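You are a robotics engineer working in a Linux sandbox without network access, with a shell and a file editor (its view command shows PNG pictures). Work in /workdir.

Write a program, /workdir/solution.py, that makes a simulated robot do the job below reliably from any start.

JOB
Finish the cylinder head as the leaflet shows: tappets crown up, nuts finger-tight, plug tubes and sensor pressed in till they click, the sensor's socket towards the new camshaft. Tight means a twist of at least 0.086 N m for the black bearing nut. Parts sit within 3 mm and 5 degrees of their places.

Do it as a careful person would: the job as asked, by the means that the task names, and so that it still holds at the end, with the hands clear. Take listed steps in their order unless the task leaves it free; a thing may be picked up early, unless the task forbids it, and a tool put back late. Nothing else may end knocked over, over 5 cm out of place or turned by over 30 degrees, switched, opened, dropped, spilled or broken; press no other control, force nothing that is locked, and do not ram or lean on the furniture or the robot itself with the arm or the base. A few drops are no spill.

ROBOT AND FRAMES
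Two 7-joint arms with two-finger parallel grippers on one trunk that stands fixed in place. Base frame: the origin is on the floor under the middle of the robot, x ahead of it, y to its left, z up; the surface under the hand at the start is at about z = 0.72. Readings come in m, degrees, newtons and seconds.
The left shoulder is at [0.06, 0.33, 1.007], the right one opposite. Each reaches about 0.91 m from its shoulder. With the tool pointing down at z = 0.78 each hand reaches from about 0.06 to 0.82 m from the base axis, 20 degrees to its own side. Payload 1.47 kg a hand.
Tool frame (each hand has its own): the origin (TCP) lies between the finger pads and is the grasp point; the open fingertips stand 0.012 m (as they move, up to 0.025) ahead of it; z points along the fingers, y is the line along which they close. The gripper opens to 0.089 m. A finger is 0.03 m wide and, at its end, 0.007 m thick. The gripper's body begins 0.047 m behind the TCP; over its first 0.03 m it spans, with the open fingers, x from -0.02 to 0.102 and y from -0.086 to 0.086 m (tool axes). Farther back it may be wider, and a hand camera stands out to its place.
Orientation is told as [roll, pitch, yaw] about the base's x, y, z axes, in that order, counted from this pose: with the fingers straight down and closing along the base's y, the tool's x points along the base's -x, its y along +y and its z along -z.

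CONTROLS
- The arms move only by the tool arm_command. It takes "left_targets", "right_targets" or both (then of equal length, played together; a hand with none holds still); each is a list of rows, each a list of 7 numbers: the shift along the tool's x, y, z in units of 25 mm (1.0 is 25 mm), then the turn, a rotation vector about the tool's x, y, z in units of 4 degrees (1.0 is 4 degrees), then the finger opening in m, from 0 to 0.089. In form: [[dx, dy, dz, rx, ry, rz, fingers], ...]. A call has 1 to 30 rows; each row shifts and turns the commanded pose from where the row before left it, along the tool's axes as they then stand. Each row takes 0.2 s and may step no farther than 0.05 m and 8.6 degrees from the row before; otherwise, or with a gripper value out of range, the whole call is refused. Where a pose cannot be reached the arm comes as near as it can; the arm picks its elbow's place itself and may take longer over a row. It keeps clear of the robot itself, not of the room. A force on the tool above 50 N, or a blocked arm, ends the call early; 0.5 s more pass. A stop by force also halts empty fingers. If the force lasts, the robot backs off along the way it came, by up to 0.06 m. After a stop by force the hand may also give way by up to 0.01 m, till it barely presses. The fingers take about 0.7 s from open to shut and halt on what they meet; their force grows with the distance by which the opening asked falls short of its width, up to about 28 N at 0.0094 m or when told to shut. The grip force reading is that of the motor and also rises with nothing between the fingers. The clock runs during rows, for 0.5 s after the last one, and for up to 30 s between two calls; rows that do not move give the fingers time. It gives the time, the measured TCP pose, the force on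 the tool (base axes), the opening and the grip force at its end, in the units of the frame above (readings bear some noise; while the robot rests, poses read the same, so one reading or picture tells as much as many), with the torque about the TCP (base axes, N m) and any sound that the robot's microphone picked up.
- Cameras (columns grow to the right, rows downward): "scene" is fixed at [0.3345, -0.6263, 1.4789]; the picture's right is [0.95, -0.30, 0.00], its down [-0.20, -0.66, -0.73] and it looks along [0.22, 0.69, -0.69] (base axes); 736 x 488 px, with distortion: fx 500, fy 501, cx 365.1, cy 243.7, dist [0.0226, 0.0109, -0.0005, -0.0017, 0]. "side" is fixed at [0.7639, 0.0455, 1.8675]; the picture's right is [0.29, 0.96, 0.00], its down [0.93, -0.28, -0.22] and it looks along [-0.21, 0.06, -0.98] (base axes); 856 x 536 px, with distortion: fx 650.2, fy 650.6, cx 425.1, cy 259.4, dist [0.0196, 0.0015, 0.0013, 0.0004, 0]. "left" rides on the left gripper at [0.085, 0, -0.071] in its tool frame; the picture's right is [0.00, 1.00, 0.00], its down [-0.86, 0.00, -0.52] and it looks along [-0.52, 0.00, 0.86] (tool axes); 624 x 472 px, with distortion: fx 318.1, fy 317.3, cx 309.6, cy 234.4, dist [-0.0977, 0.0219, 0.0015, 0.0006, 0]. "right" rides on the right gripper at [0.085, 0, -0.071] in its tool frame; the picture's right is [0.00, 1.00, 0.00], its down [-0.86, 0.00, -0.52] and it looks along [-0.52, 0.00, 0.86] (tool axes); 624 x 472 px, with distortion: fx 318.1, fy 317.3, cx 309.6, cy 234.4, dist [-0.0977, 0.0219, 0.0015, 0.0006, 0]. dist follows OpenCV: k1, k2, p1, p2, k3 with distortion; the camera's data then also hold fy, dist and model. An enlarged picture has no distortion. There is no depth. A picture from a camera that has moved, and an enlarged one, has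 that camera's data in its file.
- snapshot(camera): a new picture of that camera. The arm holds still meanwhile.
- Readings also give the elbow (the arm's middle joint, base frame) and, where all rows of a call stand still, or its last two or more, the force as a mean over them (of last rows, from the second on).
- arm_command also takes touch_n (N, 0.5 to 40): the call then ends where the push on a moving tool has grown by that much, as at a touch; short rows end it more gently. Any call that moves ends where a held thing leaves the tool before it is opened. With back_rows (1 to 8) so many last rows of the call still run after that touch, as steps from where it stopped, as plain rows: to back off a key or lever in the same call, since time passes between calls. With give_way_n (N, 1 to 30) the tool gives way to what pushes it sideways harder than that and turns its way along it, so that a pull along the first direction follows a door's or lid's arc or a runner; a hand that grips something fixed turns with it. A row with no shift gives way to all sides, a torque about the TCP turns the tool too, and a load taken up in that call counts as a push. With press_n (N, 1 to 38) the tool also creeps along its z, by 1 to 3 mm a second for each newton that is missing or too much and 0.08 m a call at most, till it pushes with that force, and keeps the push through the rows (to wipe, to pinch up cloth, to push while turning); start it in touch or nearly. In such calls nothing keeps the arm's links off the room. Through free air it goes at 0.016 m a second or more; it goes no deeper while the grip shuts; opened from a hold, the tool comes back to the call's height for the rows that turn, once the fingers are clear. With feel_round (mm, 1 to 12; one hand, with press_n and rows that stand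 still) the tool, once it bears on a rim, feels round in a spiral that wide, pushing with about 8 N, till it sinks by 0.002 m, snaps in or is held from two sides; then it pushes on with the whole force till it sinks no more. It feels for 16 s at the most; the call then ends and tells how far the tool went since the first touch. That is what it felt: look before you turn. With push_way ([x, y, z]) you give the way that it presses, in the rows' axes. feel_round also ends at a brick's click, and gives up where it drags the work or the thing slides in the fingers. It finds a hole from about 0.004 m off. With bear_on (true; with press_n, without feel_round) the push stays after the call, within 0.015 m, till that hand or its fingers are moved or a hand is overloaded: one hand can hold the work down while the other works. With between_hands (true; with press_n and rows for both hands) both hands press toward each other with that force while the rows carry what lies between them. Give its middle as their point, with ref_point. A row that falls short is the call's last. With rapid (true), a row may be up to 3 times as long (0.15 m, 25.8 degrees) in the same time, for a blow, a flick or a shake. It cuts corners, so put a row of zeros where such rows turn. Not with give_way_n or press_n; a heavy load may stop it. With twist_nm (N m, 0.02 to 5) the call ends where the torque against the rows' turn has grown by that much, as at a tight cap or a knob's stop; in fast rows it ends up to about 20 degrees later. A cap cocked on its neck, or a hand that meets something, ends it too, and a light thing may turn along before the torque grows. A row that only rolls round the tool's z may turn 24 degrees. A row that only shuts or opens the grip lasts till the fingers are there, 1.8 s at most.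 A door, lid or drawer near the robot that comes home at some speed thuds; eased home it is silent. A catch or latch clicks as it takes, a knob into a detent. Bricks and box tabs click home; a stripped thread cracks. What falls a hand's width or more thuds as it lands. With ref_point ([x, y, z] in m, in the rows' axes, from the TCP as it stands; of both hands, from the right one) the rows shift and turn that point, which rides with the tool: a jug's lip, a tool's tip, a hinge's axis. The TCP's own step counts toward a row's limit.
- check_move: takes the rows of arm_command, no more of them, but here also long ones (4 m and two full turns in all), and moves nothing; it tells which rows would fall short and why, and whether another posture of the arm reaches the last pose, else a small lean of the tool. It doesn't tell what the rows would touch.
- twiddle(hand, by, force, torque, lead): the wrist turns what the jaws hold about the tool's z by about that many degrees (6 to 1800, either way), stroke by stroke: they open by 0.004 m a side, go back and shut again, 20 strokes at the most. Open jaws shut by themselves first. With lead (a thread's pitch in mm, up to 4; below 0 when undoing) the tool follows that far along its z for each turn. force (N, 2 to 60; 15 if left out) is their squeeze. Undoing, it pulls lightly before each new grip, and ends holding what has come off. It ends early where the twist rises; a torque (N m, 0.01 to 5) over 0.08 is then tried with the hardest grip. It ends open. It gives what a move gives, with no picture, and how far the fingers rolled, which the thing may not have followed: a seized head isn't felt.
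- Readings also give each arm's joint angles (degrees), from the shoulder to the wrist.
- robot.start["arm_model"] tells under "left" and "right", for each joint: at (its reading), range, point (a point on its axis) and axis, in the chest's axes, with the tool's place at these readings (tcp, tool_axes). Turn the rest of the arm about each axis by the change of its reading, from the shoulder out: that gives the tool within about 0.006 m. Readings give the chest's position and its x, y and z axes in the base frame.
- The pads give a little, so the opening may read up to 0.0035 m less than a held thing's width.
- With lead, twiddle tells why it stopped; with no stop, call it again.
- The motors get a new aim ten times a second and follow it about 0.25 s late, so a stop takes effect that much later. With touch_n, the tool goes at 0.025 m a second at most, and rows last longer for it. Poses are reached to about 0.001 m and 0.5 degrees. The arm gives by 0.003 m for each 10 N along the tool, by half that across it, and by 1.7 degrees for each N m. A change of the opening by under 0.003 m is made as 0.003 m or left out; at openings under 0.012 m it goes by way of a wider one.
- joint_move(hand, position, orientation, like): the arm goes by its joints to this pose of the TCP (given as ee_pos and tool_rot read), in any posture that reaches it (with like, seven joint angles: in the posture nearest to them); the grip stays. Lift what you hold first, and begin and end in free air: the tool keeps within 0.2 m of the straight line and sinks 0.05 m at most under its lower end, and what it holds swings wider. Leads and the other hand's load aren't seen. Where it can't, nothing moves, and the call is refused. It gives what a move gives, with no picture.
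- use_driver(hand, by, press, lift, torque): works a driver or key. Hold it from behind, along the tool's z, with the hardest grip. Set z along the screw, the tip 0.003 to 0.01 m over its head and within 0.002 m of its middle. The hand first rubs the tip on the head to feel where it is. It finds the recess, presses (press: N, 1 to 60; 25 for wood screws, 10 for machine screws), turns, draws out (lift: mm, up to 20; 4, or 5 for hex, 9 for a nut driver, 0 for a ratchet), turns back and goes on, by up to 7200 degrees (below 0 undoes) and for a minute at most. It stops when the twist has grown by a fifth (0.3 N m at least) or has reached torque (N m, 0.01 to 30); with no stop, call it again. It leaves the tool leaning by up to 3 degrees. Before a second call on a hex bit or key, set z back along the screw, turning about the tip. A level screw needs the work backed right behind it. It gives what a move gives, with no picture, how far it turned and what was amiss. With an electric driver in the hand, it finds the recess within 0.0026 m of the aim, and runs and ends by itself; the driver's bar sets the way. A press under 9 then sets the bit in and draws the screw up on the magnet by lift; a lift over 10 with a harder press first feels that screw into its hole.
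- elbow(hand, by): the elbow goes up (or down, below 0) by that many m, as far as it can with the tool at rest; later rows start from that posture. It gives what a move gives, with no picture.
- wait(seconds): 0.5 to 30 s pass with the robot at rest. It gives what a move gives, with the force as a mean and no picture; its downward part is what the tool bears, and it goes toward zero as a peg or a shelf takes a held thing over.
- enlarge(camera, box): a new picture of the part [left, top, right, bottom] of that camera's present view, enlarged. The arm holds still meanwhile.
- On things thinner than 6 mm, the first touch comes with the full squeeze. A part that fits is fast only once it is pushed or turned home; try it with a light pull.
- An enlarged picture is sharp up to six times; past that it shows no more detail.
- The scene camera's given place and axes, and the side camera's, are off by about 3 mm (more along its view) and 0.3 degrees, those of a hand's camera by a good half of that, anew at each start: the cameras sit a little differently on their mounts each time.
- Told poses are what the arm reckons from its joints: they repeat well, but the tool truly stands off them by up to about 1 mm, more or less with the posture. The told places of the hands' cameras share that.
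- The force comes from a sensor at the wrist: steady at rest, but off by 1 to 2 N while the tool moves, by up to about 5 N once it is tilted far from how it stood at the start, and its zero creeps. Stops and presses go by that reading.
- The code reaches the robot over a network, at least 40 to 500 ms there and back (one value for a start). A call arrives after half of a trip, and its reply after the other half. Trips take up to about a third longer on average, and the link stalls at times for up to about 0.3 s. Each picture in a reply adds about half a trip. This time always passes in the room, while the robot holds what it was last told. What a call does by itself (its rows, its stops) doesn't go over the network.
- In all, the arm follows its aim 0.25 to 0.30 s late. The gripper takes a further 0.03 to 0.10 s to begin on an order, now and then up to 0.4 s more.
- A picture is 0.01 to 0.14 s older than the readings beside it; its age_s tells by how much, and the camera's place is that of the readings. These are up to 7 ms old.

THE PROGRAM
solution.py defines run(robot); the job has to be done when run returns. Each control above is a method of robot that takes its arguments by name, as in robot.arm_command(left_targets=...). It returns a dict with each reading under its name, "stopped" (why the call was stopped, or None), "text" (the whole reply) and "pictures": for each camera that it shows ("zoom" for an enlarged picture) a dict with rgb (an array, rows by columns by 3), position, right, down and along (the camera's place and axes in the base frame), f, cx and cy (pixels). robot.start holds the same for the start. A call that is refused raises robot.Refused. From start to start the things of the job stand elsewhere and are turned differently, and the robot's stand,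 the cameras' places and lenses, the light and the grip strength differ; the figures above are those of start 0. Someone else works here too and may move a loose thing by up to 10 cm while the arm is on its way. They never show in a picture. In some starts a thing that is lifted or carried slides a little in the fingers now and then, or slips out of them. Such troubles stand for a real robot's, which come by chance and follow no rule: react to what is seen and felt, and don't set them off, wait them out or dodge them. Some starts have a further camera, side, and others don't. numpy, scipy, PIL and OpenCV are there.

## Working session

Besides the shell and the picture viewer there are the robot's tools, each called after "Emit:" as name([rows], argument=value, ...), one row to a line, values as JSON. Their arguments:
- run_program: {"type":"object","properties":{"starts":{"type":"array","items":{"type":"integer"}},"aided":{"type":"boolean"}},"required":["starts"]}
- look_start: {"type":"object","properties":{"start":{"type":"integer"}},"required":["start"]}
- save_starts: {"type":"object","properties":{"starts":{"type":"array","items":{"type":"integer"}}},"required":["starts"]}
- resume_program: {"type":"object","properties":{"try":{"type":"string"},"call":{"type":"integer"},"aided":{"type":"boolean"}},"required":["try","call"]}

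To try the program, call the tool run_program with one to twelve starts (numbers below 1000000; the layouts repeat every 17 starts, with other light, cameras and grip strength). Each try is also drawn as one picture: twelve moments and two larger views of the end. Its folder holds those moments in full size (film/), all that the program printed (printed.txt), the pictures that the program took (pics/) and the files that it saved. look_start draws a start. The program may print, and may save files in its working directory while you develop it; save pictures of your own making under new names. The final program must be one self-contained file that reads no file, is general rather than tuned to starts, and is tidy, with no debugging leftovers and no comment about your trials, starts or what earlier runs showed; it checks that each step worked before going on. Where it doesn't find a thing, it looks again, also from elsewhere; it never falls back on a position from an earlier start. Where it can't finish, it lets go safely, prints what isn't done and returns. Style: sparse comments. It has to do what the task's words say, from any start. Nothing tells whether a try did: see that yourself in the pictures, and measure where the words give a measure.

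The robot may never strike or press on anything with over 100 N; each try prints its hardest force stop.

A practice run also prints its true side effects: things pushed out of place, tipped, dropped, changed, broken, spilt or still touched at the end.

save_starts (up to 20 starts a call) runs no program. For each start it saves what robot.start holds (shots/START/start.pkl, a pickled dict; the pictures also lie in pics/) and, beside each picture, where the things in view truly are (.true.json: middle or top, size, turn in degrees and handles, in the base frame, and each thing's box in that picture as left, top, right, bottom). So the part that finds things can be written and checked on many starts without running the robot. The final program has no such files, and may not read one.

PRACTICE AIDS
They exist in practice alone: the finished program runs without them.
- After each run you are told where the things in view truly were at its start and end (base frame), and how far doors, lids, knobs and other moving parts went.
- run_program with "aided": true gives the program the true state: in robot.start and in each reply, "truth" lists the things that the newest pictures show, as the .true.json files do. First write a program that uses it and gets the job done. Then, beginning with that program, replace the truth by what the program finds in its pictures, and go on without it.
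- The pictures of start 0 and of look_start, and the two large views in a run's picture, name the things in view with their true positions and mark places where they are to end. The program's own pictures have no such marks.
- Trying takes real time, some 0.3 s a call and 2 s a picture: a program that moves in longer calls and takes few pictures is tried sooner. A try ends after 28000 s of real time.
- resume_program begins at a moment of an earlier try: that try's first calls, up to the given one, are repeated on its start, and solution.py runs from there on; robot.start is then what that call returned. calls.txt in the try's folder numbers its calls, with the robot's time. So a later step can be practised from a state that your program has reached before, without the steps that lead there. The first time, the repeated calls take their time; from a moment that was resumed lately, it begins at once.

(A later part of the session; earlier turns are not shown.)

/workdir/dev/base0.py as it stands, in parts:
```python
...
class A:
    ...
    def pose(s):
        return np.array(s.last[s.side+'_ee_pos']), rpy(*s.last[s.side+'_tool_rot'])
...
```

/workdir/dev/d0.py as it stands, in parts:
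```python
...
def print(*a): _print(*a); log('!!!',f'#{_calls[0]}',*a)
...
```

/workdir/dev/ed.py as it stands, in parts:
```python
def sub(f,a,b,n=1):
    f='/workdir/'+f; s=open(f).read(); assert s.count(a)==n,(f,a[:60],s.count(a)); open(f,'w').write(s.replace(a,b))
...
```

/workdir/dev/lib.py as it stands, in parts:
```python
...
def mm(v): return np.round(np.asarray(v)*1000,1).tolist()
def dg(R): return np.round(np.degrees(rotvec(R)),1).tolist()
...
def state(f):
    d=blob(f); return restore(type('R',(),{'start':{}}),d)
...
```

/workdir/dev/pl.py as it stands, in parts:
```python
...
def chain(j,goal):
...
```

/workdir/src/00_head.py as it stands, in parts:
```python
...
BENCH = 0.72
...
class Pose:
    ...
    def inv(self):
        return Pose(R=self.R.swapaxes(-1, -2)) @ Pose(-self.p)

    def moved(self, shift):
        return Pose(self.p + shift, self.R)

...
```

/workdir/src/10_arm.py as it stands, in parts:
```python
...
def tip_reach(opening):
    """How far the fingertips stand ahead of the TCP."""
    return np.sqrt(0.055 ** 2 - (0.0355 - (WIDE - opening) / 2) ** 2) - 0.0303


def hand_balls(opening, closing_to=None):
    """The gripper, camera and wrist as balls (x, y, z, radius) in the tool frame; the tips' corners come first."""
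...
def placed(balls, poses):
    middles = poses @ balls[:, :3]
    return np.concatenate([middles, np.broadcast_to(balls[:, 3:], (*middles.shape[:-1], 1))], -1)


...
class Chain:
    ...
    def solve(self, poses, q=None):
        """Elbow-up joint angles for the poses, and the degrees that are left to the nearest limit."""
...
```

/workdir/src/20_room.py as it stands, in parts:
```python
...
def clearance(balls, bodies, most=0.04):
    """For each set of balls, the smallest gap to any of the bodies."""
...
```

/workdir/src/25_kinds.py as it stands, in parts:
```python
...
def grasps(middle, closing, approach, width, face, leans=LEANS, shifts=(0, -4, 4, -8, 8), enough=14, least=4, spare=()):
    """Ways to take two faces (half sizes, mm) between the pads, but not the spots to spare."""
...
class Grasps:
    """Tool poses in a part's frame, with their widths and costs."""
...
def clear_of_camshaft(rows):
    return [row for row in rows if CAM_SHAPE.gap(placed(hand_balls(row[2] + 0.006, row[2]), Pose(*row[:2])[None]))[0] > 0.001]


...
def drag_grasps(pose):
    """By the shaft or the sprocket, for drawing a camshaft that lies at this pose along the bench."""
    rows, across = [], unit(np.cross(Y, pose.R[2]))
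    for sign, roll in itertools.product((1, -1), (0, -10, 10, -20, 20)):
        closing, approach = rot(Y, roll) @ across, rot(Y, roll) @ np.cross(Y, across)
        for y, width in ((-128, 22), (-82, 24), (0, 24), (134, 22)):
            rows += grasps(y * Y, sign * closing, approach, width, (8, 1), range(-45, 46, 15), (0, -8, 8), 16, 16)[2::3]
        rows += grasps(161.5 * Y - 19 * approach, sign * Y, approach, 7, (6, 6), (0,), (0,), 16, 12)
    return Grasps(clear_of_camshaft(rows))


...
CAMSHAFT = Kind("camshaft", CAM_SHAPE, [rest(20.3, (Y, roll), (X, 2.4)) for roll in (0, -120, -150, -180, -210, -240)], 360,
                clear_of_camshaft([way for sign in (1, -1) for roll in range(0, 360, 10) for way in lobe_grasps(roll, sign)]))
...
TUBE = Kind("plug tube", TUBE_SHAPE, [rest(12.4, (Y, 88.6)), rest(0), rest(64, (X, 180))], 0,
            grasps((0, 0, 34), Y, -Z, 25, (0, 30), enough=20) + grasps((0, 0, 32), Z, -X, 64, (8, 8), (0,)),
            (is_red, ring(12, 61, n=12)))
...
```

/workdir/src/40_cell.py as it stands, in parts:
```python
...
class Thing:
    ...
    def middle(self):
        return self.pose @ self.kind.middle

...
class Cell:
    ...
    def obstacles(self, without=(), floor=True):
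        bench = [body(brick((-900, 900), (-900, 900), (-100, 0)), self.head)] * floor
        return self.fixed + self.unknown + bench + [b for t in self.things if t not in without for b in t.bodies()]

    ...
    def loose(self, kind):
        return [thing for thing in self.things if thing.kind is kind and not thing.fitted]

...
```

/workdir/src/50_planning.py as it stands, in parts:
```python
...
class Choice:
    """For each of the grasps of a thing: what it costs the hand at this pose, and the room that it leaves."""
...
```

```bash
cd /workdir; cat src/60_job.py dev/d0.py dev/ed.py dev/pl.py dev/res.py dev/lib.py dev/build.sh dev/lg.sh dev/sum.py
```

```text
# ---------------------------------------------------------------- the job

class Job(Cell):
    def __init__(self, robot):
        super().__init__(robot)
        self.places = []

    def lay_out(self):
        for kind, spots, height, entry in (
                (TAPPET, BORES, 56.4, 13.6), (SENSOR, [SENSOR_HOLE], DECK, 13.6), (CAMSHAFT, [(INLET, 0)], 95.3, 48),
                (CAP, [(INLET, y) for y in SADDLES], 96, 33), (NUT, STUDS, 116, 13), (TUBE, WELLS, 56.4, 13.6)):
            self.places += [Place(kind, self.head @ Pose(vec(*at, height) * MM), entry * MM) for at in spots]

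    def pick(self, move):
        hand, thing, kind = move.hand, move.thing, move.thing.kind
        hand.opening = move.pick_opening
        self.go(hand, (thing.pose @ move.pick_turn @ move.grasp).moved(0.07 * Z))
        hand.fingers(move.pick_opening)
        view = enlarged(hand, around(thing.middle, kind.radius + 0.008), self.screens_for(thing))
        free = freedoms((5, 3, 1.5), (0.5, 6, 2), thing.pose.R) if kind is CAMSHAFT else SLIDE
        fits = [refine([view], kind.shape, thing.pose @ Pose(R=rot(Z, yaw)), free) for yaw in kind.doubtful_yaws]
        pose, quality = max(fits, key=lambda fit: fit[1])
        if quality < 0.9 * SURE[kind] or norm(pose @ kind.middle - thing.middle) > 0.005:
            raise Trouble(f"the {kind.name} is not where it was")
        if not kind.period:
            pose = Pose(pose.p, aligning(thing.pose.R[:, 2], pose.R[:, 2]) @ thing.pose.R)
        thing.pose = pose.moved(hand.drift) @ move.pick_turn
        tool = thing.pose @ move.grasp
        hand.line(tool.moved(0.05 * Z))
        hand.settle(tool.moved(0.05 * Z), 0.0006)
        if not hand.shift(-0.05 * Z, 0.005, touch_n=4):
            hand.shift(0.05 * Z, 0.01)
            raise Trouble(f"the fingers met something at the {kind.name}")
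        hand.settle(tool, 0.0004)
        hand.fingers(0.0)
        if not -0.0045 < hand.width - move.width < 0.0035:
            hand.fingers(move.pick_opening)
            hand.shift(0.05 * Z, 0.01)
            raise Trouble(f"the fingers did not close well on the {kind.name}")
        grip = thing.pose.inv @ hand.pose
        hand.held, hand.held_width, hand.grip = thing, hand.width, grip @ Pose((grip.inv @ move.grasp).p * Y)
        if not hand.shift(0.05 * Z, 0.01):
            raise Trouble(f"the {kind.name} did not come up with the hand")

    def see_grip(self, hand):
        """Measures how the part sits in the fingers. Gives its pose."""
        kind = hand.held.kind
        view = enlarged(hand, around(hand.pose @ hand.grip.inv @ kind.middle, 1.2 * kind.radius + 0.005))
        tool = hand.pose.moved(-hand.drift)
        guess = tool @ hand.grip.inv
        free = freedoms((0.7, 1, 0.7), (4 * (kind is CAMSHAFT), 0.7, 0), hand.pose.R)
        pose, best = refine([view], kind.shape, guess, free, 0.0015)
        best += 0.06
        free = freedoms((2, 1, 2), (4 * (kind is CAMSHAFT), 4, 0), hand.pose.R)
        for x, z, pitch in itertools.product((0, -4, 4), (0, 4, 8, -4), (0, -10, 10)):
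            slid = tool @ Pose(vec(x, 0, z + 15) * MM, rot(Y, pitch)) @ Pose(-15 * MM * Z) @ hand.grip.inv
            other, quality = refine([view], kind.shape, slid, free)
            quality -= 6 * norm(other @ kind.middle - guess @ kind.middle) + 0.003 * angle_between(other.R, guess.R)
            if quality > best:
                pose, best = other, quality
        hand.grip = pose.inv @ tool
        return pose.moved(hand.drift)

    def see_deck(self, hand, place):
        """The place as this hand sees it from where it is."""
        head, lens = self.head_for[hand], hand.lens
        screens = self.screens_for(hand.held) + [(hand.held.kind.shape, hand.pose @ hand.grip.inv)] if hand.held else []
        lens.pose = hand.pose @ LENS
        marks = head @ DECK_SHAPE.outline(head, lens.pose.p, screens + [(finger_shape(hand.width), hand.pose)])[0]
        marks = marks[lens.shows(marks, 10)]
        if len(marks) > 60:
            nearest = marks[np.argsort(norm(marks - place.pose.p))[:170]]
            view = enlarged(hand, np.vstack([nearest - 0.004, nearest + 0.004]), screens)
            seen, quality = refine([view], DECK_SHAPE, head, freedoms((0.5, 0.5, 0.3), (0, 0, 0.05)), 0.0015, whole=False)
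            head = seen if quality > 0.4 else head
        return (head @ self.head.inv @ place.pose).moved(hand.drift)

    def lower(self, hand, tool, entry, force):
        """Brings the held part down until it bears. Gives how far it stays above its goal."""
        above = tool.moved((entry + 0.003) * Z)
        if not (hand.line(above.moved(0.008 * Z), 0.01) and hand.line(above, 0.004, touch_n=5)):
            return hand.pose.p[2] - tool.p[2]
        hand.settle(above, 0.0002)
        if entry < 0.02 or hand.shift(-(entry - 0.003) * Z, 0.004, touch_n=force):
            hand.shift((tool.p[2] - hand.pose.p[2] - 0.007) * Z, 0.002, touch_n=force)
        return hand.pose.p[2] - tool.p[2]

    def release(self, hand, opening):
        hand.held.pose, hand.held = hand.pose @ hand.grip.inv, None
        hand.fingers(opening)

    def set_down(self, hand, pose, opening, anyhow=False):
        """Puts the held part on the bench, or the sensor upright into the wooden block."""
        thing = hand.held
        self.go(hand, (pose @ hand.grip).moved(0.06 * Z))
        self.see_grip(hand)
        in_block = thing.kind is SENSOR and pose.R[2, 2] > 0.9 and self.loose(BLOCK)
        if in_block:
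            block = min(in_block, key=lambda b: norm(b.pose.p - pose.p))
            view = enlarged(hand, around(block.middle, 0.035),
                            self.screens_for(block, thing) + [(SENSOR_SHAPE, hand.pose @ hand.grip.inv)])
            seen, quality = refine([view], BLOCK_SHAPE, block.pose)
            if quality < 0.7 * SURE[BLOCK] and not anyhow:
                raise Trouble("the wooden block is not where it was")
            block.pose, pose = seen, Pose(seen @ (0.02 * Z) + hand.drift, pose.R)
        tool = pose @ hand.grip
        if self.lower(hand, tool, 0.014, 5) > 0.004 and in_block:
            hand.feel(8, 4)
        if hand.pose.p[2] - tool.p[2] > 0.004 and not anyhow:
            hand.shift(0.04 * Z, 0.01)
            raise Trouble(f"the {thing.kind.name} cannot be set down there")
        self.release(hand, opening)
        hand.lift(0.06)

    def insert(self, move):
        """Brings the held part into its place, as far as it goes with a light push. Gives the place as seen."""
        hand, place, kind = move.hand, move.place, move.place.kind
        hover = max(place.entry + 0.02, BENCH + 0.145 - place.pose.p[2])
        allowed = {NUT: 0.0092, SENSOR: 0.0085, TUBE: 0.008}.get(kind, 0.002)
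        turn = move.place_turn
        for _ in range(3):
            self.go(hand, (place.pose @ turn @ hand.grip).moved(hover * Z))
            before = hand.pose @ hand.grip.inv
            now = self.see_grip(hand)
            if norm(now.p - before.p) > 0.0015 or angle_between(now.R, before.R) > 3:
                choice = Choice(self, hand, hand.held, place.pose, fitting=True)
                if not np.isfinite(choice.costs[0]):
                    raise Trouble(f"the {kind.name} has slid too far in the fingers")
                turn = choice.turns[0]
                self.go(hand, (place.pose @ turn @ hand.grip).moved(hover * Z))
            goal = self.see_deck(hand, place)
            tool = goal @ turn @ hand.grip
            gap = self.lower(hand, tool, place.entry, 12)
            for width in (1.5, 4):
                if allowed < gap < place.entry + 0.003:
                    hand.feel(10, width)
                    gap = hand.pose.p[2] - tool.p[2]
            if gap < allowed:
                return goal
            hand.lift(max(0.025, hover - gap))
        raise Trouble(f"the {kind.name} does not go into its place")

    def press_home(self, hand, pose, kind, force):
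        """Presses on the part's top with the fingertips."""
        top = np.vstack(kind.shape.solids)[:, 2].max() + tip_reach(0.012)
        above = Pose(pose @ ((top + 0.012) * Z), tool_axes(heading(hand.pose.R[:, 1]) - 90))
        if hand.aim.p[2] < above.p[2] + 0.008:
            hand.lift(max(0.025, above.p[2] + 0.01 - hand.aim.p[2]))
        hand.fingers(0.012)
        hand.line(above, 0.01, touch_n=8)
        hand.settle(above, 0.0005)
        hand.shift(-0.036 * Z, 0.0012, touch_n=force)

    def screw_down(self, hand, height):
        """Runs the nut down its stud from that height and tightens it. False if it did not end tight on the cap."""
        seated, tight = hand.pose.p[2] - height, 0
        for _ in range(9):
            turns = (hand.pose.p[2] - seated + 0.003) / MM / PITCH
            if turns < 0.3:
                break
            hand.twiddle(by=float(min(1800, 360 * turns)), force=15, torque=TIGHT, lead=PITCH)
            if hand.stopped and "twist" not in hand.stopped:
                break
            if hand.stopped and hand.pose.p[2] - seated > 0.003:
                hand.twiddle(by=-360, force=25, lead=-PITCH)
            tight = tight + 1 if "twist" in str(hand.stopped) else 0
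            if tight == 2:
                return True
        return False

    def screw_again(self, hand, nut):
        """Takes hold of a nut that sits on its stud."""
        tool = Pose(nut.p + (tip_reach(0.013) + 0.004) * Z, tool_axes(heading(hand.pose.R[:, 1]) - 90))
        hand.fingers(0.024)
        hand.line(tool.moved(0.02 * Z), 0.01)
        hand.settle(tool.moved(0.02 * Z))
        hand.shift(-0.02 * Z, 0.003, touch_n=4)

    def sits(self, hand, place, thing):
        """Where the part at this place is seen to be, and how clearly."""
        kind, goal = place.kind, self.head_for[hand] @ self.head.inv @ place.pose
        view = enlarged(hand, around(goal @ kind.middle, kind.radius + 0.012), self.screens_for(thing))
        free = freedoms((0.5, 2 if kind is CAMSHAFT else 0.5, 2), (1.5, 1.5, 12 if kind is NUT else 2))
        fits = [refine([view], kind.shape, goal.moved(up * Z) @ Pose(R=rot(Z, yaw)), free, 0.002, whole=False)
                for up in np.arange(0, 0.015, 0.0035) for yaw in kind.doubtful_yaws]
        pose, quality = max(fits, key=lambda fit: fit[1] - 15 * abs(fit[0].p[2] - goal.p[2])
                            - 0.02 * np.degrees(np.arccos(min(1, fit[0].R[2, 2]))))
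        return self.head @ self.head_for[hand].inv @ pose, quality

    def fit(self, move):
        hand, place, thing, kind = move.hand, move.place, move.thing, move.place.kind
        clicks, snaps = hand.clicks, kind in (SENSOR, TUBE)
        goal = self.insert(move)
        if snaps:
            hand.shift(-0.014 * Z, 0.0012, touch_n=15)
        if kind is NUT:
            thing.pose, hand.held = hand.pose @ hand.grip.inv, None
        else:
            self.release(hand, move.place_opening)
        for attempt in range(3):
            height, fast = max(0, thing.pose.p[2] - goal.p[2]), True
            if kind is NUT:
                if attempt:
                    self.screw_again(hand, goal.moved(height * Z))
                fast = self.screw_down(hand, height)
            elif snaps:
                self.press_home(hand, goal.moved(height * Z), kind, 27 + 5 * attempt)
                fast = hand.clicks > clicks or attempt == 2
            elif attempt:
                self.press_home(hand, goal.moved(height * Z), kind, 10)
            hand.lift(max(0.04, BENCH + 0.17 - hand.aim.p[2]))
            hand.fingers(0.07)
            thing.pose, quality = self.sits(hand, place, thing)
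            if quality < 0.3:
                raise Trouble(f"the {kind.name} is not seen at its place")
            if fast and place.holds(thing.pose):
                thing.pose, thing.fitted, place.thing = place.pose, True, thing
                return
        raise Trouble(f"the {kind.name} does not sit right")

    def recover(self, move):
        """Puts back what the hand still holds, and looks how things stand."""
        hand, thing = move.hand, move.thing
        if hand.held:
            try:
                self.set_down(hand, thing.pose, move.pick_opening, anyhow=True)
            except Trouble:
                if hand.held:
                    raise
        if thing.kind is not SENSOR or thing.pose.R[2, 2] < 0.9 or self.doubt > 2:
            self.find_again(thing)
        if move.place not in self.places:
            self.rescan(move.place.pose.p, 0.13)

    def fill(self, place):
        kind, last, self.doubt = place.kind, None, 0
        for _ in range(14):
            for offset in (0.0, 0.05, -0.05):
                if not self.loose(kind):
                    self.survey(kind, offset)
            if not self.loose(kind):
                raise Trouble(f"a {kind.name} was not found")
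            move = plan_move(self, sorted(self.loose(kind), key=lambda thing: thing is not last), place)
            try:
                self.pick(move)
                if move.place is place:
                    return self.fit(move)
                self.set_down(move.hand, move.place.pose @ move.place_turn, move.place_opening)
                last = move.thing
            except Trouble as trouble:
                print(f"Trying again: {trouble}.")
                self.doubt += 1
                self.recover(move)
        raise Trouble(f"a {kind.name} could not be fitted")

    def withdraw(self):
        for hand in self.hands:
            if hand.held:
                hand.shift(-0.25 * Z, 0.005, touch_n=4)
                self.release(hand, min(WIDE, hand.width + 0.01))
                hand.shift(0.06 * Z, 0.01)
        lower = min(self.hands, key=lambda hand: hand.pose.p[2])
        self.go(lower, self.parking(lower))


def run(robot):
    job = Job(robot)
    try:
        job.find_head()
        job.take_stock()
        job.lay_out()
        for place in job.places:
            job.fill(place)
    except (Trouble, robot.Refused) as trouble:
        left = [place.kind.name for place in job.places if not place.thing]
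        print(f"Stopped: {trouble}. Not done:", ", ".join(f"{left.count(n)} x {n}" for n in dict.fromkeys(left)) or "all")
    try:
        job.withdraw()
    except (Trouble, robot.Refused) as trouble:
        print(f"The hands are not parked: {trouble}.")


# ======== dev
GO_ON=True
import pickle, time, sys, traceback
def mm(v): return np.round(np.asarray(v)*1000,1).tolist()
def dg(R): return np.round(np.degrees(rotvec(R)),1).tolist()
_n=[0]; _calls=[0]; _last={}; _t0=time.time()
def log(*a,f='log.txt'):
    with open(f,'a') as o: o.write(' '.join(map(str,a))+'\n')
_print=print
def print(*a): _print(*a); log('!!!',f'#{_calls[0]}',*a)
def shot(v,items,tag,gain=1.5):
    im=np.ascontiguousarray(np.clip(255*(v.image[...,::-1]/255.)**(1/gain),0,255).astype(np.uint8))
    for sh,pose in items:
        for u in v.project(pose@sh.outline(pose,v.pose.p,v.screens)[0]):
            if np.all(np.abs(u)<5000): cv2.circle(im,tuple(np.round(u*16).astype(int).tolist()),12,(0,255,0),-1,cv2.LINE_AA,4)
    cv2.putText(im,f'#{_calls[0]} {tag}',(2,18),0,0.65,(255,255,0),2); cv2.imwrite(f'o{_calls[0]:04d}.jpg',im)
class Spy:
    def __init__(s,r): s.r=r; s.start=r.start; s.Refused=r.Refused
    def __getattr__(s,name):
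        def call(**k):
            try: r=getattr(s.r,name)(**k)
            except s.Refused as e: log('REFUSED',name,str(e)[:200]); raise
            _calls[0]+=1
            side=k.get('hand') or k.get('camera') or ('left' if 'left_targets' in k else 'right'); rows=k.get(side+'_targets')
            opts={a:b for a,b in k.items() if a not in ('hand','camera','like','position','orientation','box','push_way') and 'targets' not in a}
            if name=='enlarge': pass
            else:
                t=f"#{_calls[0]} {name[:5]} {side[0]} {len(rows) if rows else ''} {opts or ''} p{mm(r[side+'_ee_pos'])} r{r[side+'_tool_rot']} F{r[side+'_ft_force']} M{r[side+'_moment']} w{r[side+'_gripper_width']*1000:.1f} {r.get('heard') or ''} {r.get('fingers rolled') or ''} {(r['stopped'] or '').split('): ')[-1].split('; the comm')[0][:70]}"
                log(t,f='trace.txt')
                if 'feel_round' in k or name=='twiddle': log(f'#{_calls[0]}',r['text'].replace('\n',' | '),f='texts.txt')
                if r.get('heard') or 'feel_round' in k or (r['stopped'] and 'touch_n' not in k and 'the twist' not in r['stopped']): log('    ',t)
            return r
        return call
_refine=refine
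def refine(views,shape,pose,*a,**k):
    p,q=_refine(views,shape,pose,*a,**k); fr=sys._getframe(1); who=fr.f_code.co_name
    _last.setdefault('fits',[]).append((p,q)); _last['view']=views[0] if views else None; _last['fits']=_last['fits'][-60:]
    if who in ('pick','see_deck','set_down'):
        log(f'  #{_calls[0]} {who} q={q:.2f}',mm(p.p-pose.p),dg(p.R@pose.R.T)); shot(views[0],[(shape,p)],f'{who} {q:.2f}')
    return p,q
def wrap(cls,name,after,before=lambda *a,**k:None):
    f=getattr(cls,name)
    def g(*a,**k):
        _last['fits']=[]; b=before(*a,**k); r=f(*a,**k); after(r,b,*a,**k); return r
    setattr(cls,name,g)
def _grip(r,b,j,h):
    q=[x[1] for x in _last['fits'] if norm(x[0].p+h.drift-r.p)<1e-9]; d=h.pose.R.T
    log(f'  #{_calls[0]} grip q={q[0]:.2f} q0={_last["fits"][0][1]:.2f} max={max(x[1] for x in _last["fits"]):.2f} tool:',mm(d@(r@h.held.kind.middle-b@h.held.kind.middle)),dg(d@r.R@b.R.T@d.T),f'w{h.width*1000:.1f}'); shot(_last['view'],[(h.held.kind.shape,r.moved(-h.drift))],f'grip {q[0]:.2f}')
wrap(Job,'see_grip',_grip,lambda j,h:h.pose@h.grip.inv)
wrap(Job,'lower',lambda r,b,j,h,tool,*a:log(f'  #{_calls[0]} lower',mm(h.pose.p-tool.p),h.force.tolist(),bool(h.stopped)))
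wrap(Job,'press_home',lambda r,b,j,h,*a:log(f'  #{_calls[0]} pressed',mm(h.pose.p[2]),h.force.tolist()))
wrap(Job,'screw_down',lambda r,b,j,h,g:log(f'  #{_calls[0]} screwed',r,mm(g),mm(b-h.pose.p[2])),lambda j,h,g:h.pose.p[2])
def _sits(r,b,j,h,place,thing):
    log(f'  #{_calls[0]} sits q={r[1]:.2f}',mm(r[0].p-place.pose.p),dg(r[0].R@place.pose.R.T)); shot(_last['view'],[(place.kind.shape,j.head_for[h]@j.head.inv@r[0])],f'sits {r[1]:.2f}')
wrap(Job,'sits',_sits)
def _found(r,b,j,views,*a,**k):
    r=[t for t in j.things if t not in b]; gone=[(t.kind.name,mm(t.middle)) for t in b if t not in j.things]
    if gone: log('  gone',gone)
    for v in views: v.screens=v.screens[:3]
    log(f'  #{_calls[0]} seen',[(t.kind.name[-6:],mm(t.middle),float(round(t.pose.R[2,2],1))) for t in r] if len(r)<8 else {k.name:sum(t.kind is k for t in r) for k in SURE})
    if len(views)==1: shot(views[0],[(t.kind.shape,t.pose) for t in r],'rescan')
wrap(Job,'recognise',_found,lambda j,*a,**k:list(j.things))
wrap(Job,'lay_out',lambda r,b,j:[log(h.side,mm(h.mount[:3]),np.degrees(h.mount[3:]).round(2),mm(j.head_for[h].p)) for h in j.hands])
_pm=plan_move
def plan_move(j,things,goal,*a):
    P=lambda x:(x.p,x.R); t=time.time()
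    pickle.dump(dict(start={k:v for k,v in j.robot.start.items() if k not in ('pictures','truth')},head=P(j.head),hf=[P(j.head_for[h]) for h in j.hands],lens={h.side:{k:v for k,v in j.robot.start['pictures'][h.side].items() if k!='rgb'} for h in j.hands},mounts=[h.mount for h in j.hands],fixed=[(P(f),h,r) for f,h,r in j.fixed],
        screens=[P(p) for _,p in j.screens],filled=[j.things.index(p.thing) if p.thing in j.things else None for p in j.places],
        things=[(t.kind.name,P(t.pose),t.fitted) for t in j.things],which=[j.things.index(t) for t in things],goal=j.places.index(goal)),open(f'state{j.places.index(goal):02d}_{_calls[0]:04d}.pkl','wb'))
    m=_pm(j,things,goal,*a)
    log(f'#{_calls[0]} {goal.kind.name.upper()} {j.places.index(goal)}',m.hand.side,'cost',round(m.cost,1),'from',mm(m.thing.middle),'grasp',mm(m.grasp.p),dg(m.grasp.R),'' if m.place is goal else f'via {mm(m.place.pose.p)}',f'plan {time.time()-t:.0f}s T{time.time()-_t0:.0f}')
    return m
_fill=Job.fill
def fill(j,place):
    try: _fill(j,place)
    except Trouble as e:
        log('!!! SKIP',e)
        if any(h.held for h in j.hands): raise
if GO_ON: Job.fill=fill
_run=run
def run(robot):
    try: _run(Spy(robot))
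    except Exception: log(traceback.format_exc()[-900:]); raise
    log('END',_calls[0],f'T{time.time()-_t0:.0f}')
def sub(f,a,b,n=1):
    f='/workdir/'+f; s=open(f).read(); assert s.count(a)==n,(f,a[:60],s.count(a)); open(f,'w').write(s.replace(a,b))
def cut(f,a,b,new):
    f='/workdir/'+f; s=open(f).read(); i=s.index(a); k=s.index(b,i) if b else len(s); open(f,'w').write(s[:i]+new+s[k:])
H,S,A,RM,K,V,SE,C,P,J,D=['src/'+n+'.py' for n in '00_head 05_shapes 10_arm 20_room 25_kinds 30_view 35_search 40_cell 50_planning 60_job'.split()]+['dev/d0.py']
# pl.py state [goal index] : plans the whole chain offline
from lib import *
def chain(j,goal):
    last=None
    for _ in range(7):
        t=time.time()
        try: m=plan_move(j,sorted(j.loose(goal.kind),key=lambda t:t is not last),goal)
        except Trouble as e: print('  FAIL',e,f'{time.time()-t:.0f}s'); return
        a,b=m.thing.pose@m.pick_turn@m.grasp,m.place.pose@m.place_turn@m.grasp; L=lambda p:round(np.degrees(np.arccos(-p.R[2,2])))
        print(f'  {m.thing.kind.name} {m.hand.side[0]} c{m.cost:.1f} w{m.width*1000:.0f} lean {L(a)}>{L(b)} room {m.begin.rooms[m.k]*1000:.0f}/{m.end.rooms[m.k]*1000:.0f}',(m.thing.middle*1000).round()[:2],'GOAL' if m.place is goal else f'{(m.place.pose.p*1000).round()} z{m.place.pose.R[2,2]:.1f} drop{m.place.drop} drag{int(m.drags)}',f'{time.time()-t:.0f}s')
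        m.thing.pose=m.place.pose@m.place_turn; last=m.thing
        if m.place is goal: m.thing.fitted=True; goal.thing=m.thing; return
if __name__=='__main__':
    j,th,goal=state(sys.argv[1])
    for i in sys.argv[2:] or [j.places.index(goal)]: chain(j,j.places[int(i)])
# res.py state.pkl [experiment.py]  -> solution.py that resumes from that state (experiment defines exp(j,things,goal))
import sys,os,base64,subprocess
sys.path.insert(0,'/workdir/dev'); from lib import *
d=blob(os.path.abspath(sys.argv[1])); n=int(sys.argv[1][-8:-4])
t=open('/workdir/dev/restore.py').read()+f'''
import base64
def exp(j,things,goal):
    for p in j.places:
        if not p.thing: j.fill(p)
    j.withdraw()
'''+(open(sys.argv[2]).read() if len(sys.argv)>2 else '')+f'''
def run(robot):
    _calls[0]={n}
    try: exp(*restore(Spy(robot),pickle.loads(base64.b64decode({base64.b64encode(pickle.dumps(d))!r}))))
    except Exception: log(traceback.format_exc()[-900:])
    log('END',_calls[0],f'T{{time.time()-_t0:.0f}}')
'''
open('/tmp/tail.py','w').write(t); subprocess.run(['/workdir/dev/build.sh','dev/d0.py','/tmp/tail.py'])
import glob, json, sys, time, pickle, numpy as np, cv2
_src=''.join(open(f).read() for f in sorted(glob.glob('/workdir/src/*.py')))
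exec(compile(_src,'solution.py','exec'))
np.set_printoptions(precision=2,suppress=True,linewidth=170)
def load(f,mount=np.zeros(6)):
    j=json.load(open(f[:-4]+'.json')); j['rgb']=cv2.imread(f)[...,::-1].copy(); v=View(j,mount); v.name=f.split('/')[-1][:-4]; v.rgb=j['rgb']; return v
def draw(v,items,gain=1.0,up=1):
    im=np.ascontiguousarray(np.clip(255*(v.rgb[...,::-1]/255.)**(1/gain),0,255).astype(np.uint8))
    if up!=1: im=cv2.resize(im,None,fx=up,fy=up,interpolation=cv2.INTER_CUBIC)
    for it in items:
        sh,pose=it[:2]; P,_=sh.outline(pose,v.pose.p,v.screens)
        for u in (v.project(pose@P)+0.5)*up-0.5:
            if np.all(np.abs(u)<5000): cv2.circle(im,tuple(np.round(u*16).astype(int).tolist()),9,(0,255,0),-1,cv2.LINE_AA,4)
        if len(it)>2: cv2.putText(im,it[2],tuple((np.clip(v.project(pose.p),-999,2000)*up+[12,0]).astype(int).tolist()),0,0.45,(0,255,255),1)
    cv2.putText(im,v.name,(2,12),0,0.45,(255,255,0),1)
    return im
def mont(ims,cols,w,out='/tmp/m.png'):
    ims=[cv2.resize(i,(w,int(w*ims[0].shape[0]/ims[0].shape[1])),interpolation=cv2.INTER_AREA) for i in ims]
    ims+= [np.zeros_like(ims[0])]*(-len(ims)%cols)
    cv2.imwrite(out,np.vstack([np.hstack(ims[i:i+cols]) for i in range(0,len(ims),cols)]))
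def centre(vs,z):
    v=vs[0]; r=v.pose.R@np.r_[((v.size-1)/2-v.centre)/v.focal,1]; return v.pose.p+r*(z-v.pose.p[2])/r[2]

def mm(v): return np.round(np.asarray(v)*1000,1).tolist()
def dg(R): return np.round(np.degrees(rotvec(R)),1).tolist()
log=print
def blob(f):
    import os
    d=pickle.load(open(f,'rb')); d['start']['pictures']={}
    for side in ('left','right'):
        j=json.load(open(os.path.dirname(f)+f'/pics/000_{side}.json')) if 'lens' not in d else d['lens'][side]
        d['start']['pictures'][side]=j
    return d
exec(open('/workdir/dev/restore.py').read())
def state(f):
    d=blob(f); return restore(type('R',(),{'start':{}}),d)
def loadv(j,f,width=WIDE):
    v=load(f); tool=v.told@LENS.inv
    best=min(j.hands,key=lambda h:norm(h.chain.shoulder-v.told.p)); v=load(f,best.mount); v.screens=[(finger_shape(width),tool)]+j.screens; return v
def pics(R):
    calls=[int(l.split()[0]) for l in open(R+'/calls.txt') if 'enlarge' in l]
    fs=sorted(glob.glob(R+'/pics/*zoom.png'),key=lambda f:int(f.split('/')[-1].split('_')[0]))
    return dict(zip(calls[-len(fs):],fs))
#!/bin/bash
cd /workdir; cat src/*.py "$@" > solution.py
#!/bin/bash
# lg.sh run from-call to-call : compact log
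awk -v a=${2:-0} -v b=${3:-99999} '{ if (match($0,/#[0-9]+/)) n=substr($0,RSTART+1,RLENGTH-1)+0; if (n>=a && n<=b) print }' /workdir/runs/$1/${4:-log.txt} | sed 's/, /,/g; s/\.0\b//g; s/  */ /g' | cut -c1-${W:-170}
# sum.py run... : one line per part + troubles
import sys,re,glob
for R in sys.argv[1:]:
  for d in sorted(glob.glob('/workdir/runs/'+R+'*')):
    L=open(d+'/log.txt').read().split('\n'); out=[]; cur=None
    for l in L:
        m=re.match(r'#(\d+) ([A-Z ]+) (\d+) (\w)\w+ cost (\S+)',l)
        if m: out.append(f" {m[3]}{m[4]}"+('v' if 'via' in l else ''))
        elif 'feel_round' in l: out.append('f')
        elif 'screwed False' in l: out.append('(loose)')
        elif l.startswith('!!!') or l.startswith('REFUSED') or 'Error' in l or l.startswith('END'): out.append('\n   '+l[:150].replace('Trying again: ','')+'\n  ')
        elif 'thud' in l or 'crack' in l: out.append('[thud/crack '+l.split()[0]+']')
        elif ' sits ' in l:
            m=re.search(r'q=(\S+) (\[.*?\]) (\[.*?\])',l); p=eval(m[2]); r=eval(m[3])
            if float(m[1])<.42 or max(map(abs,p))>1.6 or max(map(abs,r[:2]))>2: out.append(f'<{l.split()[0]} q{m[1]} {p} {r[:2]}>'.replace(', ',','))
    print(d.split('/')[-1],''.join(out).rstrip())
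```

```bash
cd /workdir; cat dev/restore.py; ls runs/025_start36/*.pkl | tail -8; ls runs
```

```text
def restore(R,d):
    now={k:v for k,v in R.start.items() if k not in ('pictures','arm_model')}
    R.start={**d['start'],**now}
    for p in R.start['pictures'].values(): p['rgb']=np.zeros((472,624,3),np.uint8)
    j=Job(R); j.unknown=[]; j.head=Pose(*d['head']); j.head_for={h:Pose(*p) for h,p in zip(j.hands,d['hf'])}
    for h,m in zip(j.hands,d['mounts']): h.mount=m; h.opening=min(WIDE,h.width)
    j.screens=[(s,Pose(*p)) for s,p in zip((HEAD_SHAPE,LEAFLET_SHAPE),d['screens'])]
    j.fixed=[(Pose(*f),h,r) for f,h,r in d['fixed']]; K={k.name:k for k in SURE}; j.things=[Thing(K[n],Pose(*p),f) for n,p,f in d['things']]; j.lay_out()
    if globals().get('REFIX'):
        j.fixed=[j.fixed[0]]+[body(c,j.head) for c in HEAD_SOLIDS]+[roller(c,j.head) for c in EXHAUST_CAM]+j.fixed[REFIX:]
    for p,i in zip(j.places,d['filled']): p.thing=None if i is None else j.things[i]
    return j,[j.things[i] for i in d['which']],j.places[d['goal']]
runs/025_start36/state0710.pkl
runs/025_start36/state0744.pkl
runs/025_start36/state0767.pkl
runs/025_start36/state0802.pkl
runs/025_start36/state0831.pkl
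runs/025_start36/state0846.pkl
runs/025_start36/state0861.pkl
runs/025_start36/state0885.pkl
002_start1
003_start0
004_start5
005_start0
006_start0
007_start0
008_start5
009_start13
009_start2
009_start6
010_start19
010_start20
010_start23
010_start26
010_start30
010_start33
011_start5
012_start5
013_start5
014_start5
015_start22
016_start22
017_start22
018_start22
019_start22
020_start22
020_start34
021_start0
022_start0
023_start22
023_start34
024_start22
025_start34
025_start36
025_start40
025_start47
```

```bash
cd /workdir; ls shots/2/pics; rm -f /tmp/m.png; python3 - <<'E'
import cv2,glob,numpy as np
fs=sorted(glob.glob('shots/2/pics/*scene.png'))+sorted(glob.glob('shots/2/pics/*side.png'))
ims=[cv2.imread(f) for f in fs]
ims=[cv2.resize(i,(800,int(800*i.shape[0]/i.shape[1]))) for i in ims]
cv2.imwrite('/tmp/m.png',np.vstack(ims))
E
```

```text
000_left.json
000_left.png
000_left.true.json
000_right.json
000_right.png
000_right.true.json
000_scene.json
000_scene.png
000_scene.true.json
000_side.json
000_side.png
000_side.true.json
```

View /tmp/m.png

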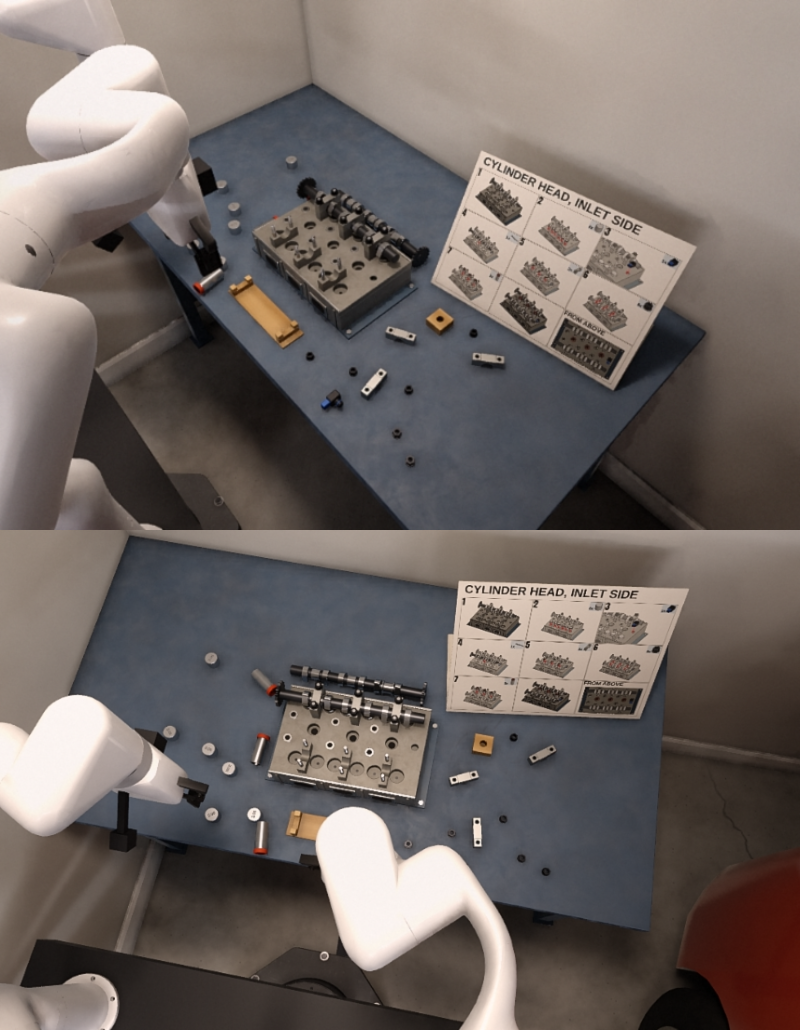

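```bash
cd /workdir/dev; ls ../runs/025_start36/state03*; cat > /tmp/a.py <<'E'
from lib import *
import glob
j,th,goal=state(sorted(glob.glob('../runs/025_start36/state03[6-9]*.pkl'))[0])
print(mm(j.head.p),dg(j.head.R),[mm(h.chain.shoulder) for h in j.hands])
cam=j.loose(CAMSHAFT)[0]; print(mm(cam.pose.p),cam.pose.R.round(2), mm(j.head.inv@cam.pose.p))
for t in j.things:
    if not t.fitted and t.middle[0]>0.7: print(t.kind.name,mm(t.middle))
print([mm(p.p) for s,p in j.screens])
ways=drag_grasps(cam.pose); print(len(ways.costs))
for h in j.hands:
    c=Choice(j,h,cam,cam.pose,ways); print(h.side,np.isfinite(c.costs).sum())
    tools=cam.pose@ways.poses
    q,slack=h.chain.solve(tools)
    bodies=j.obstacles([cam],floor=False)
    room=np.array([clearance(placed(hand_balls(w+0.004,w),tools[i:i+1]),bodies,0.008)[0] for i,w in enumerate(ways.widths)])
    for w,y in ((22,-128),(24,-82),(24,0),(22,134),(7,161)):
        s=(np.abs(ways.widths*1000-w)<.1)&(np.abs(ways.poses.p[:,1]*1000-y)<22)
        print(' ',w,y,s.sum(),'reach',(s&(slack>2)).sum(),'room',(s&(room>0.0007)).sum(),'both',(s&(slack>2)&(room>0.0007)).sum(),'best slack',slack[s].max().round() if s.any() else None, 'best room w/ reach', (room[s&(slack>2)].max()*1000).round(1) if (s&(slack>2)).any() else None)
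    c=Choice(j,h,cam,cam.pose,CAMSHAFT.grasps); print(' lift',np.isfinite(c.costs).sum())
E
PYTHONPATH=. python3 /tmp/a.py
```

```text
../runs/025_start36/state0317.pkl
../runs/025_start36/state0344.pkl
../runs/025_start36/state0381.pklTraceback (most recent call last):
  File "/tmp/a.py", line 1, in <module>
    from lib import *
  File "/workdir/dev/lib.py", line 1, in <module>
    import glob, json, sys, time, pickle, numpy as np, cv2
ModuleNotFoundError: No module named 'cv2'
```

```bash
cd /workdir/dev; cp /tmp/a.py a.py; python3 a.py
```

```text
[664.8, -52.2, 720.0] [0.0, 0.0, -0.1] [[60.1, 329.9, 1006.9], [59.9, -330.1, 1006.9]]
[808.6, -17.2, 740.0] [[-1.   -0.04  0.  ]
 [ 0.04 -1.    0.04]
 [ 0.    0.04  1.  ]] [143.7, 35.4, 20.0]
camshaft [808.0, -30.2, 740.6]
block [717.3, -322.7, 730.0]
plug tube [773.5, 174.7, 733.2]
bearing cap [717.5, -448.9, 730.1]
nut [749.2, -386.0, 725.6]
[[664.8, -52.2, 720.0], [808.8, -442.2, 720.0]]
372
left 0
  22 -128 114 reach 16 room 78 both 6 best slack 28.0 best room w/ reach 2.7
  24 -82 41 reach 4 room 25 both 0 best slack 12.0 best room w/ reach -6.2
  24 0 36 reach 2 room 5 both 0 best slack 6.0 best room w/ reach -24.0
  22 134 113 reach 0 room 32 both 0 best slack -99.0 best room w/ reach None
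  7 161 68 reach 0 room 40 both 0 best slack -99.0 best room w/ reach None
 lift 0
right 14
  22 -128 114 reach 0 room 78 both 0 best slack -99.0 best room w/ reach None
  24 -82 41 reach 0 room 25 both 0 best slack -99.0 best room w/ reach None
  24 0 36 reach 5 room 5 both 0 best slack 18.0 best room w/ reach -26.0
  22 134 113 reach 22 room 32 both 0 best slack 31.0 best room w/ reach -8.8
  7 161 68 reach 28 room 40 both 14 best slack 30.0 best room w/ reach 8.0
 lift 0
```

```bash
cd /workdir/dev; cat > a.py <<'E'
from lib import *
import glob
j,th,goal=state(sorted(glob.glob('../runs/025_start36/state03[6-9]*.pkl'))[0])
cam=j.loose(CAMSHAFT)[0]
tube=[t for t in j.loose(TUBE) if t.middle[0]>.77][0]
ways=drag_grasps(cam.pose)
for rem in (0,1):
  if rem: j.things.remove(tube)
  for dy in (0,0.025,0.05):
    h=j.left; pose=cam.pose.moved(dy*Y)
    tools=pose@ways.poses
    q,slack=h.chain.solve(tools); s2=h.chain.solve(tools.moved(0.08*Z),q)[1]
    bodies=j.obstacles([cam],floor=False)
    room=np.array([clearance(placed(hand_balls(w+0.004,w),tools[i:i+1]),bodies,0.008)[0] for i,w in enumerate(ways.widths)])
    s=np.flatnonzero((slack>0)&(room>0))
    c=Choice(j,h,cam,pose,ways)
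    print(rem,dy,len(s),np.isfinite(c.costs).sum())
    if dy==0:
      for i in s[:8]: print('   ',mm(ways.poses.p[i]),tools.R[i][:,2].round(2),round(slack[i]),round(s2[i]),mm(room[i]),round(np.degrees(np.abs(tools.R[i,2,1]))),mm((tools[i]@hand_balls(.026,.022)[:8,:3])[:,2].min()-BENCH),c.costs[i].round(1))
print('tube take',[np.isfinite(Choice(j,h,tube,tube.pose,TUBE.grasps).costs).sum() for h in j.hands])
E
python3 a.py
```

```text
0 0 6 0
    [7.3, -133.7, 20.2] [ 0.32 -0.31 -0.9 ] 28 29 2.3 20 1.1 inf
    [4.0, -143.9, 10.9] [ 0.27 -0.55 -0.79] 22 26 1.5 20 -9.3 inf
    [6.3, -135.1, 17.3] [ 0.21 -0.74 -0.63] 14 20 1.9 20 -1.5 inf
    [6.3, -135.1, 17.3] [ 0.21 -0.74 -0.63] 13 20 1.9 20 -1.5 inf
    [4.4, -144.7, 12.1] [ 0.27 -0.55 -0.79] 23 26 2.7 20 -8.1 inf
    [7.3, -133.7, 20.2] [ 0.32 -0.31 -0.9 ] 28 29 2.3 20 1.1 inf
0 0.025 10 0
0 0.05 6 2
1 0 14 0
    [7.3, -133.7, 20.2] [ 0.32 -0.31 -0.9 ] 28 29 2.3 20 1.1 inf
    [4.0, -143.9, 10.9] [ 0.27 -0.55 -0.79] 22 26 8.0 20 -9.3 inf
    [2.6, -141.7, 7.3] [ 0.27 -0.55 -0.79] 21 25 8.0 20 -12.9 inf
    [4.7, -141.8, 13.0] [ 0.21 -0.74 -0.63] 12 19 8.0 20 -6.1 inf
    [2.1, -145.3, 5.7] [ 0.21 -0.74 -0.63] 8 17 8.0 20 -13.5 inf
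    [1.0, -142.2, 2.7] [ 0.21 -0.74 -0.63] 7 16 8.0 20 -16.4 inf
    [6.3, -135.1, 17.3] [ 0.21 -0.74 -0.63] 14 20 8.0 20 -1.5 inf
    [6.3, -135.1, 17.3] [ 0.21 -0.74 -0.63] 13 20 8.0 20 -1.5 inf
1 0.025 18 0
1 0.05 20 2
tube take [np.int64(117), np.int64(0)]
```

```bash
cd /workdir/dev; python3 - <<'E'
from ed import *
sub(K,"""            rows += grasps(y * Y, sign * closing, approach, width, (8, 1), range(-45, 46, 15), (0, -8, 8), 16, 16)[2::3]""",
"""            rows += grasps(y * Y, sign * closing, approach, width, (8, 0), range(-45, 46, 15), (0, -8, 8), 16, 8)""")
sub(K,"""    return Grasps(clear_of_camshaft(rows))""","""    return Grasps(clear_of_camshaft([row for row in rows if (pose @ (row[0] + row[1][:, 2] * tip_reach(row[2])))[2] > BENCH]))""")
E
python3 pl.py $(ls ../runs/025_start36/state03[6-9]*.pkl) 7
```

```text
  plug tube l c2.3 w64 lean 30>1 room 8/8 [774. 175.] [512. 208. 732.] z0.0 drop0 drag0 8s
  camshaft l c15.0 w22 lean 38>38 room 8/8 [808. -30.] [817. 183. 740.] z1.0 drop0.0 drag1 5s
  camshaft l c16.4 w31 lean 20>20 room 8/8 [816. 170.] [601. 355. 740.] z1.0 drop0 drag0 8s
  camshaft l c6.8 w34 lean 2>0 room 8/4 [601. 368.] GOAL 0s
```

```bash
cd /workdir; python3 dev/sum.py 025 | cut -c1-230; cat dev/slides.py | head -30
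```

```text
025_start34  0r
   !!! #61 the fingers did not close well on the tappet.
   0r 1l 2l 3lf 4l 5l 6rv 6rf 7l<#347 q0.60 [-0.1,-0.1,0.9] [0.0,-2.2]> 8r 9r 10r 11r 12r 13r 14l 15rv 15l 16rv 16l
   !!! #667 the nut has slid too far in the fingers.
  
   !!! SKIP no way to bring a nut to its place
   17lv 17lv 17r 18lv
   !!! #782 no clear way for the left arm.
   18lv 18lv 18l 19lv
   !!! #898 no clear way for the left arm.
   19lv 19l
   END 973 T1753
025_start36  0r 1r 2l 3l 4l
   !!! #168 a tappet slipped out of the fingers.
   4l
   !!! #182 a tappet slipped out of the fingers.
   4lv 4lfff 5lv 5rv 5l 6rv 6r
   !!! SKIP no way to bring a camshaft to its place
   8r 9r 10r 11r(loose) 12r
   !!! #517 the nut has slid too far in the fingers.
   12r(loose) 13r
   !!! #579 the nut has slid too far in the fingers.
   13r 14r
   !!! SKIP no way to bring a nut to its place
  
   !!! SKIP no way to bring a nut to its place
   17lv
   !!! #666 the plug tube is not where it was.
   17lv 17lv 17r 18rv 18r 19lv 19l
   !!! #844 a plug tube slipped out of the fingers.
   19lv 19lv 19l
   END 922 T1723
025_start40  0r 1r 2l 3lf 4l[thud/crack #173]
   !!! #173 a tappet slipped out of the fingers.
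   4l 5l 6rv
   !!! #250 a sensor slipped out of the fingers.
  
   !!! SKIP no way to bring a sensor to its place
   7r
   !!! #260 the camshaft is not where it was.
  
   !!! SKIP no way to bring a camshaft to its place
   8r 9r 10rf 11rf 12r 13r 14l 15r 16lv 16l
   !!! #557 the nut has slid too far in the fingers.
  
   !!! SKIP no way to bring a nut to its place
   17lv 17l 18rv
   !!! #652 no clear way for the right arm.
   18lv 18l 19rv
   !!! #750 no clear way for the right arm.
   19rv
   !!! #786 no clear way for the right arm.
   19rv
   !!! #819 no clear way for the right arm.
   19rv
   !!! #845 no clear way for the right arm.
   19rv
   !!! #875 no clear way for the right arm.
   19rv
   !!! #910 no clear way for the right arm.
   19rv
   !!! #939 no clear way for the right arm.
   19rv
   !!! #972 no clear way for the right arm.
   19rv
   !!! #998 no clear way for the right arm.
   19rv
   !!! #1026 no clear way for the right arm.
   19rv
   !!! #1057 no clear way for the right arm.
   19rv
   !!! #1086 a plug tube slipped out of the fingers.
   19rv
   !!! #1099 the plug tube is not where it was.
  
   !!! SKIP no way to bring a plug tube to its place
  
   END 1108 T2300
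025_start47 
   !!! #32 Stopped: no place to look from. Not done: all
  
   END 34 T30
import sys,re,glob
for d in sorted(sum((glob.glob('/workdir/runs/'+a+'*') for a in sys.argv[1:]),[])):
    for l in open(d+'/log.txt'):
        m=re.match(r'#(\d+) ([A-Z ]+) (\d+) (\w).*grasp (\[.*?\]) (\[.*?\])',l)
        if m: cur=m
        m=re.match(r'  #(\d+) grip q=(\S+) q0=(\S+) max=(\S+) tool: (\[.*?\]) (\[.*?\]) (\S+)',l)
        if m and (sum(x*x for x in eval(m[5]))>2.2**2 or max(map(abs,eval(m[6])))>3 or float(m[2])<.4): print(d[-2:],m[1],cur[2][:3],cur[4],m[2],m[3],m[4],m[5].replace(' ',''),m[6].replace(' ',''),m[7])
```

```bash
cd /workdir; for x in "36 168" "36 182" "36 844" "40 173" "40 250" "40 1086"; do set -- $x; W=100 dev/lg.sh 025_start$1 $(($2-2)) $2 trace.txt | sed 's/r\[[^]]*\] F\[[^]]*\] M\[[^]]*\]//' | cut -c1-75; W=120 dev/lg.sh 025_start$1 $(($2+1)) $(($2+14)) | grep seen | head -3;echo; done; grep -n "^ *16[5-8] " runs/025_start36/calls.txt | cut -c1-100
```

```text
#166 arm_c l 10 {'touch_n': 4} p[561.1,191.7,761.8]  w3
#167 arm_c l 1 p[561.1,191.7,762.1]  w27.6 
#168 arm_c l 5 p[561.4,191.1,812.5]  w0 the held thing
 #170 seen [('tappet',[599.7,189.1,734],0)]

#180 arm_c l 1 p[806.9,302.7,764.8]  w27.9 
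#181 arm_c l 5 p[806.7,302.9,814.9]  w27.9 
#182 arm_c l 5 p[804.3,302.8,818.8]  w0 the hel
 #184 seen [('tappet',[819.7,283.9,734],0)]

#842 arm_c l 1 p[519.2,348.6,773.3]  w26.7 
#843 arm_c l 5 p[519.3,349.1,823.9]  w26.7 
#844 joint l p[643.8,190.1,878.7]  w0 the held
 #846 seen [('g tube',[645.5,241.2,733.2],0)]

#171 arm_c l 5 p[738.1,58.5,813.4]  w27.5 
#172 arm_c l 5 p[692.1,78,929.3]  w27.5 
#173 joint l p[674.8,60.9,934.3]  w0 thud the 
 #175 seen [('tappet',[682.7,61.4,732],1)]

#248 arm_c r 1 p[663.7,-261.6,747.9]  w38.1 
#249 arm_c r 5 p[663.6,-261.5,797.7]  w38.1 
#250 joint r p[585.1,-451.3,808.3]  w0 the held t
 #252 seen [('sensor',[596.2,-431.8,731],0)]
 #254 seen []
 #262 seen [('mshaft',[285.6,7.4,740.6],1)]

#1084 arm_c r 1 p[652.2,-61.4,753.9]  w34.3 
#1085 arm_c r 1 p[652.1,-61.5,753.7]  w24.8 
#1086 arm_c r 5 p[653,-61,803.9]  w0 the held thi
 #1088 seen []
 #1090 seen [('g tube',[627.9,-74.7,733.2],0)]
 #1094 seen []

165:165 342.2 s arm_command
166:166 345.2 s arm_command
167:167 346.8 s arm_command
168:168 348.9 s arm_command
```

```bash
cd /workdir; python3 dev/slides.py 025 024 | cut -c1-110; grep -h "twiddle\|rolled" runs/024_start22/texts.txt | head -3 | cut -c1-700
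```

```text
22 601 NUT l 0.70 0.70 0.70 [-2.0,0.3,1.3] [0.0,-2.3,-0.0] w12.7
34 667 NUT l 0.57 0.57 0.59 [-2.9,0.2,1.8] [0.0,-1.9,0.0] w13.3
36 234 TAP l 0.76 0.76 0.77 [0.4,0.1,3.6] [-0.0,0.1,0.0] w27.6
36 579 NUT r 0.65 0.65 0.66 [-2.5,-0.2,-0.8] [0.0,-1.0,0.0] w12.9
40 557 NUT l 0.71 0.71 0.72 [-2.7,-0.2,-1.9] [-0.0,-0.9,-0.0] w12.7grep: runs/024_start22/texts.txt: No such file or directory
```

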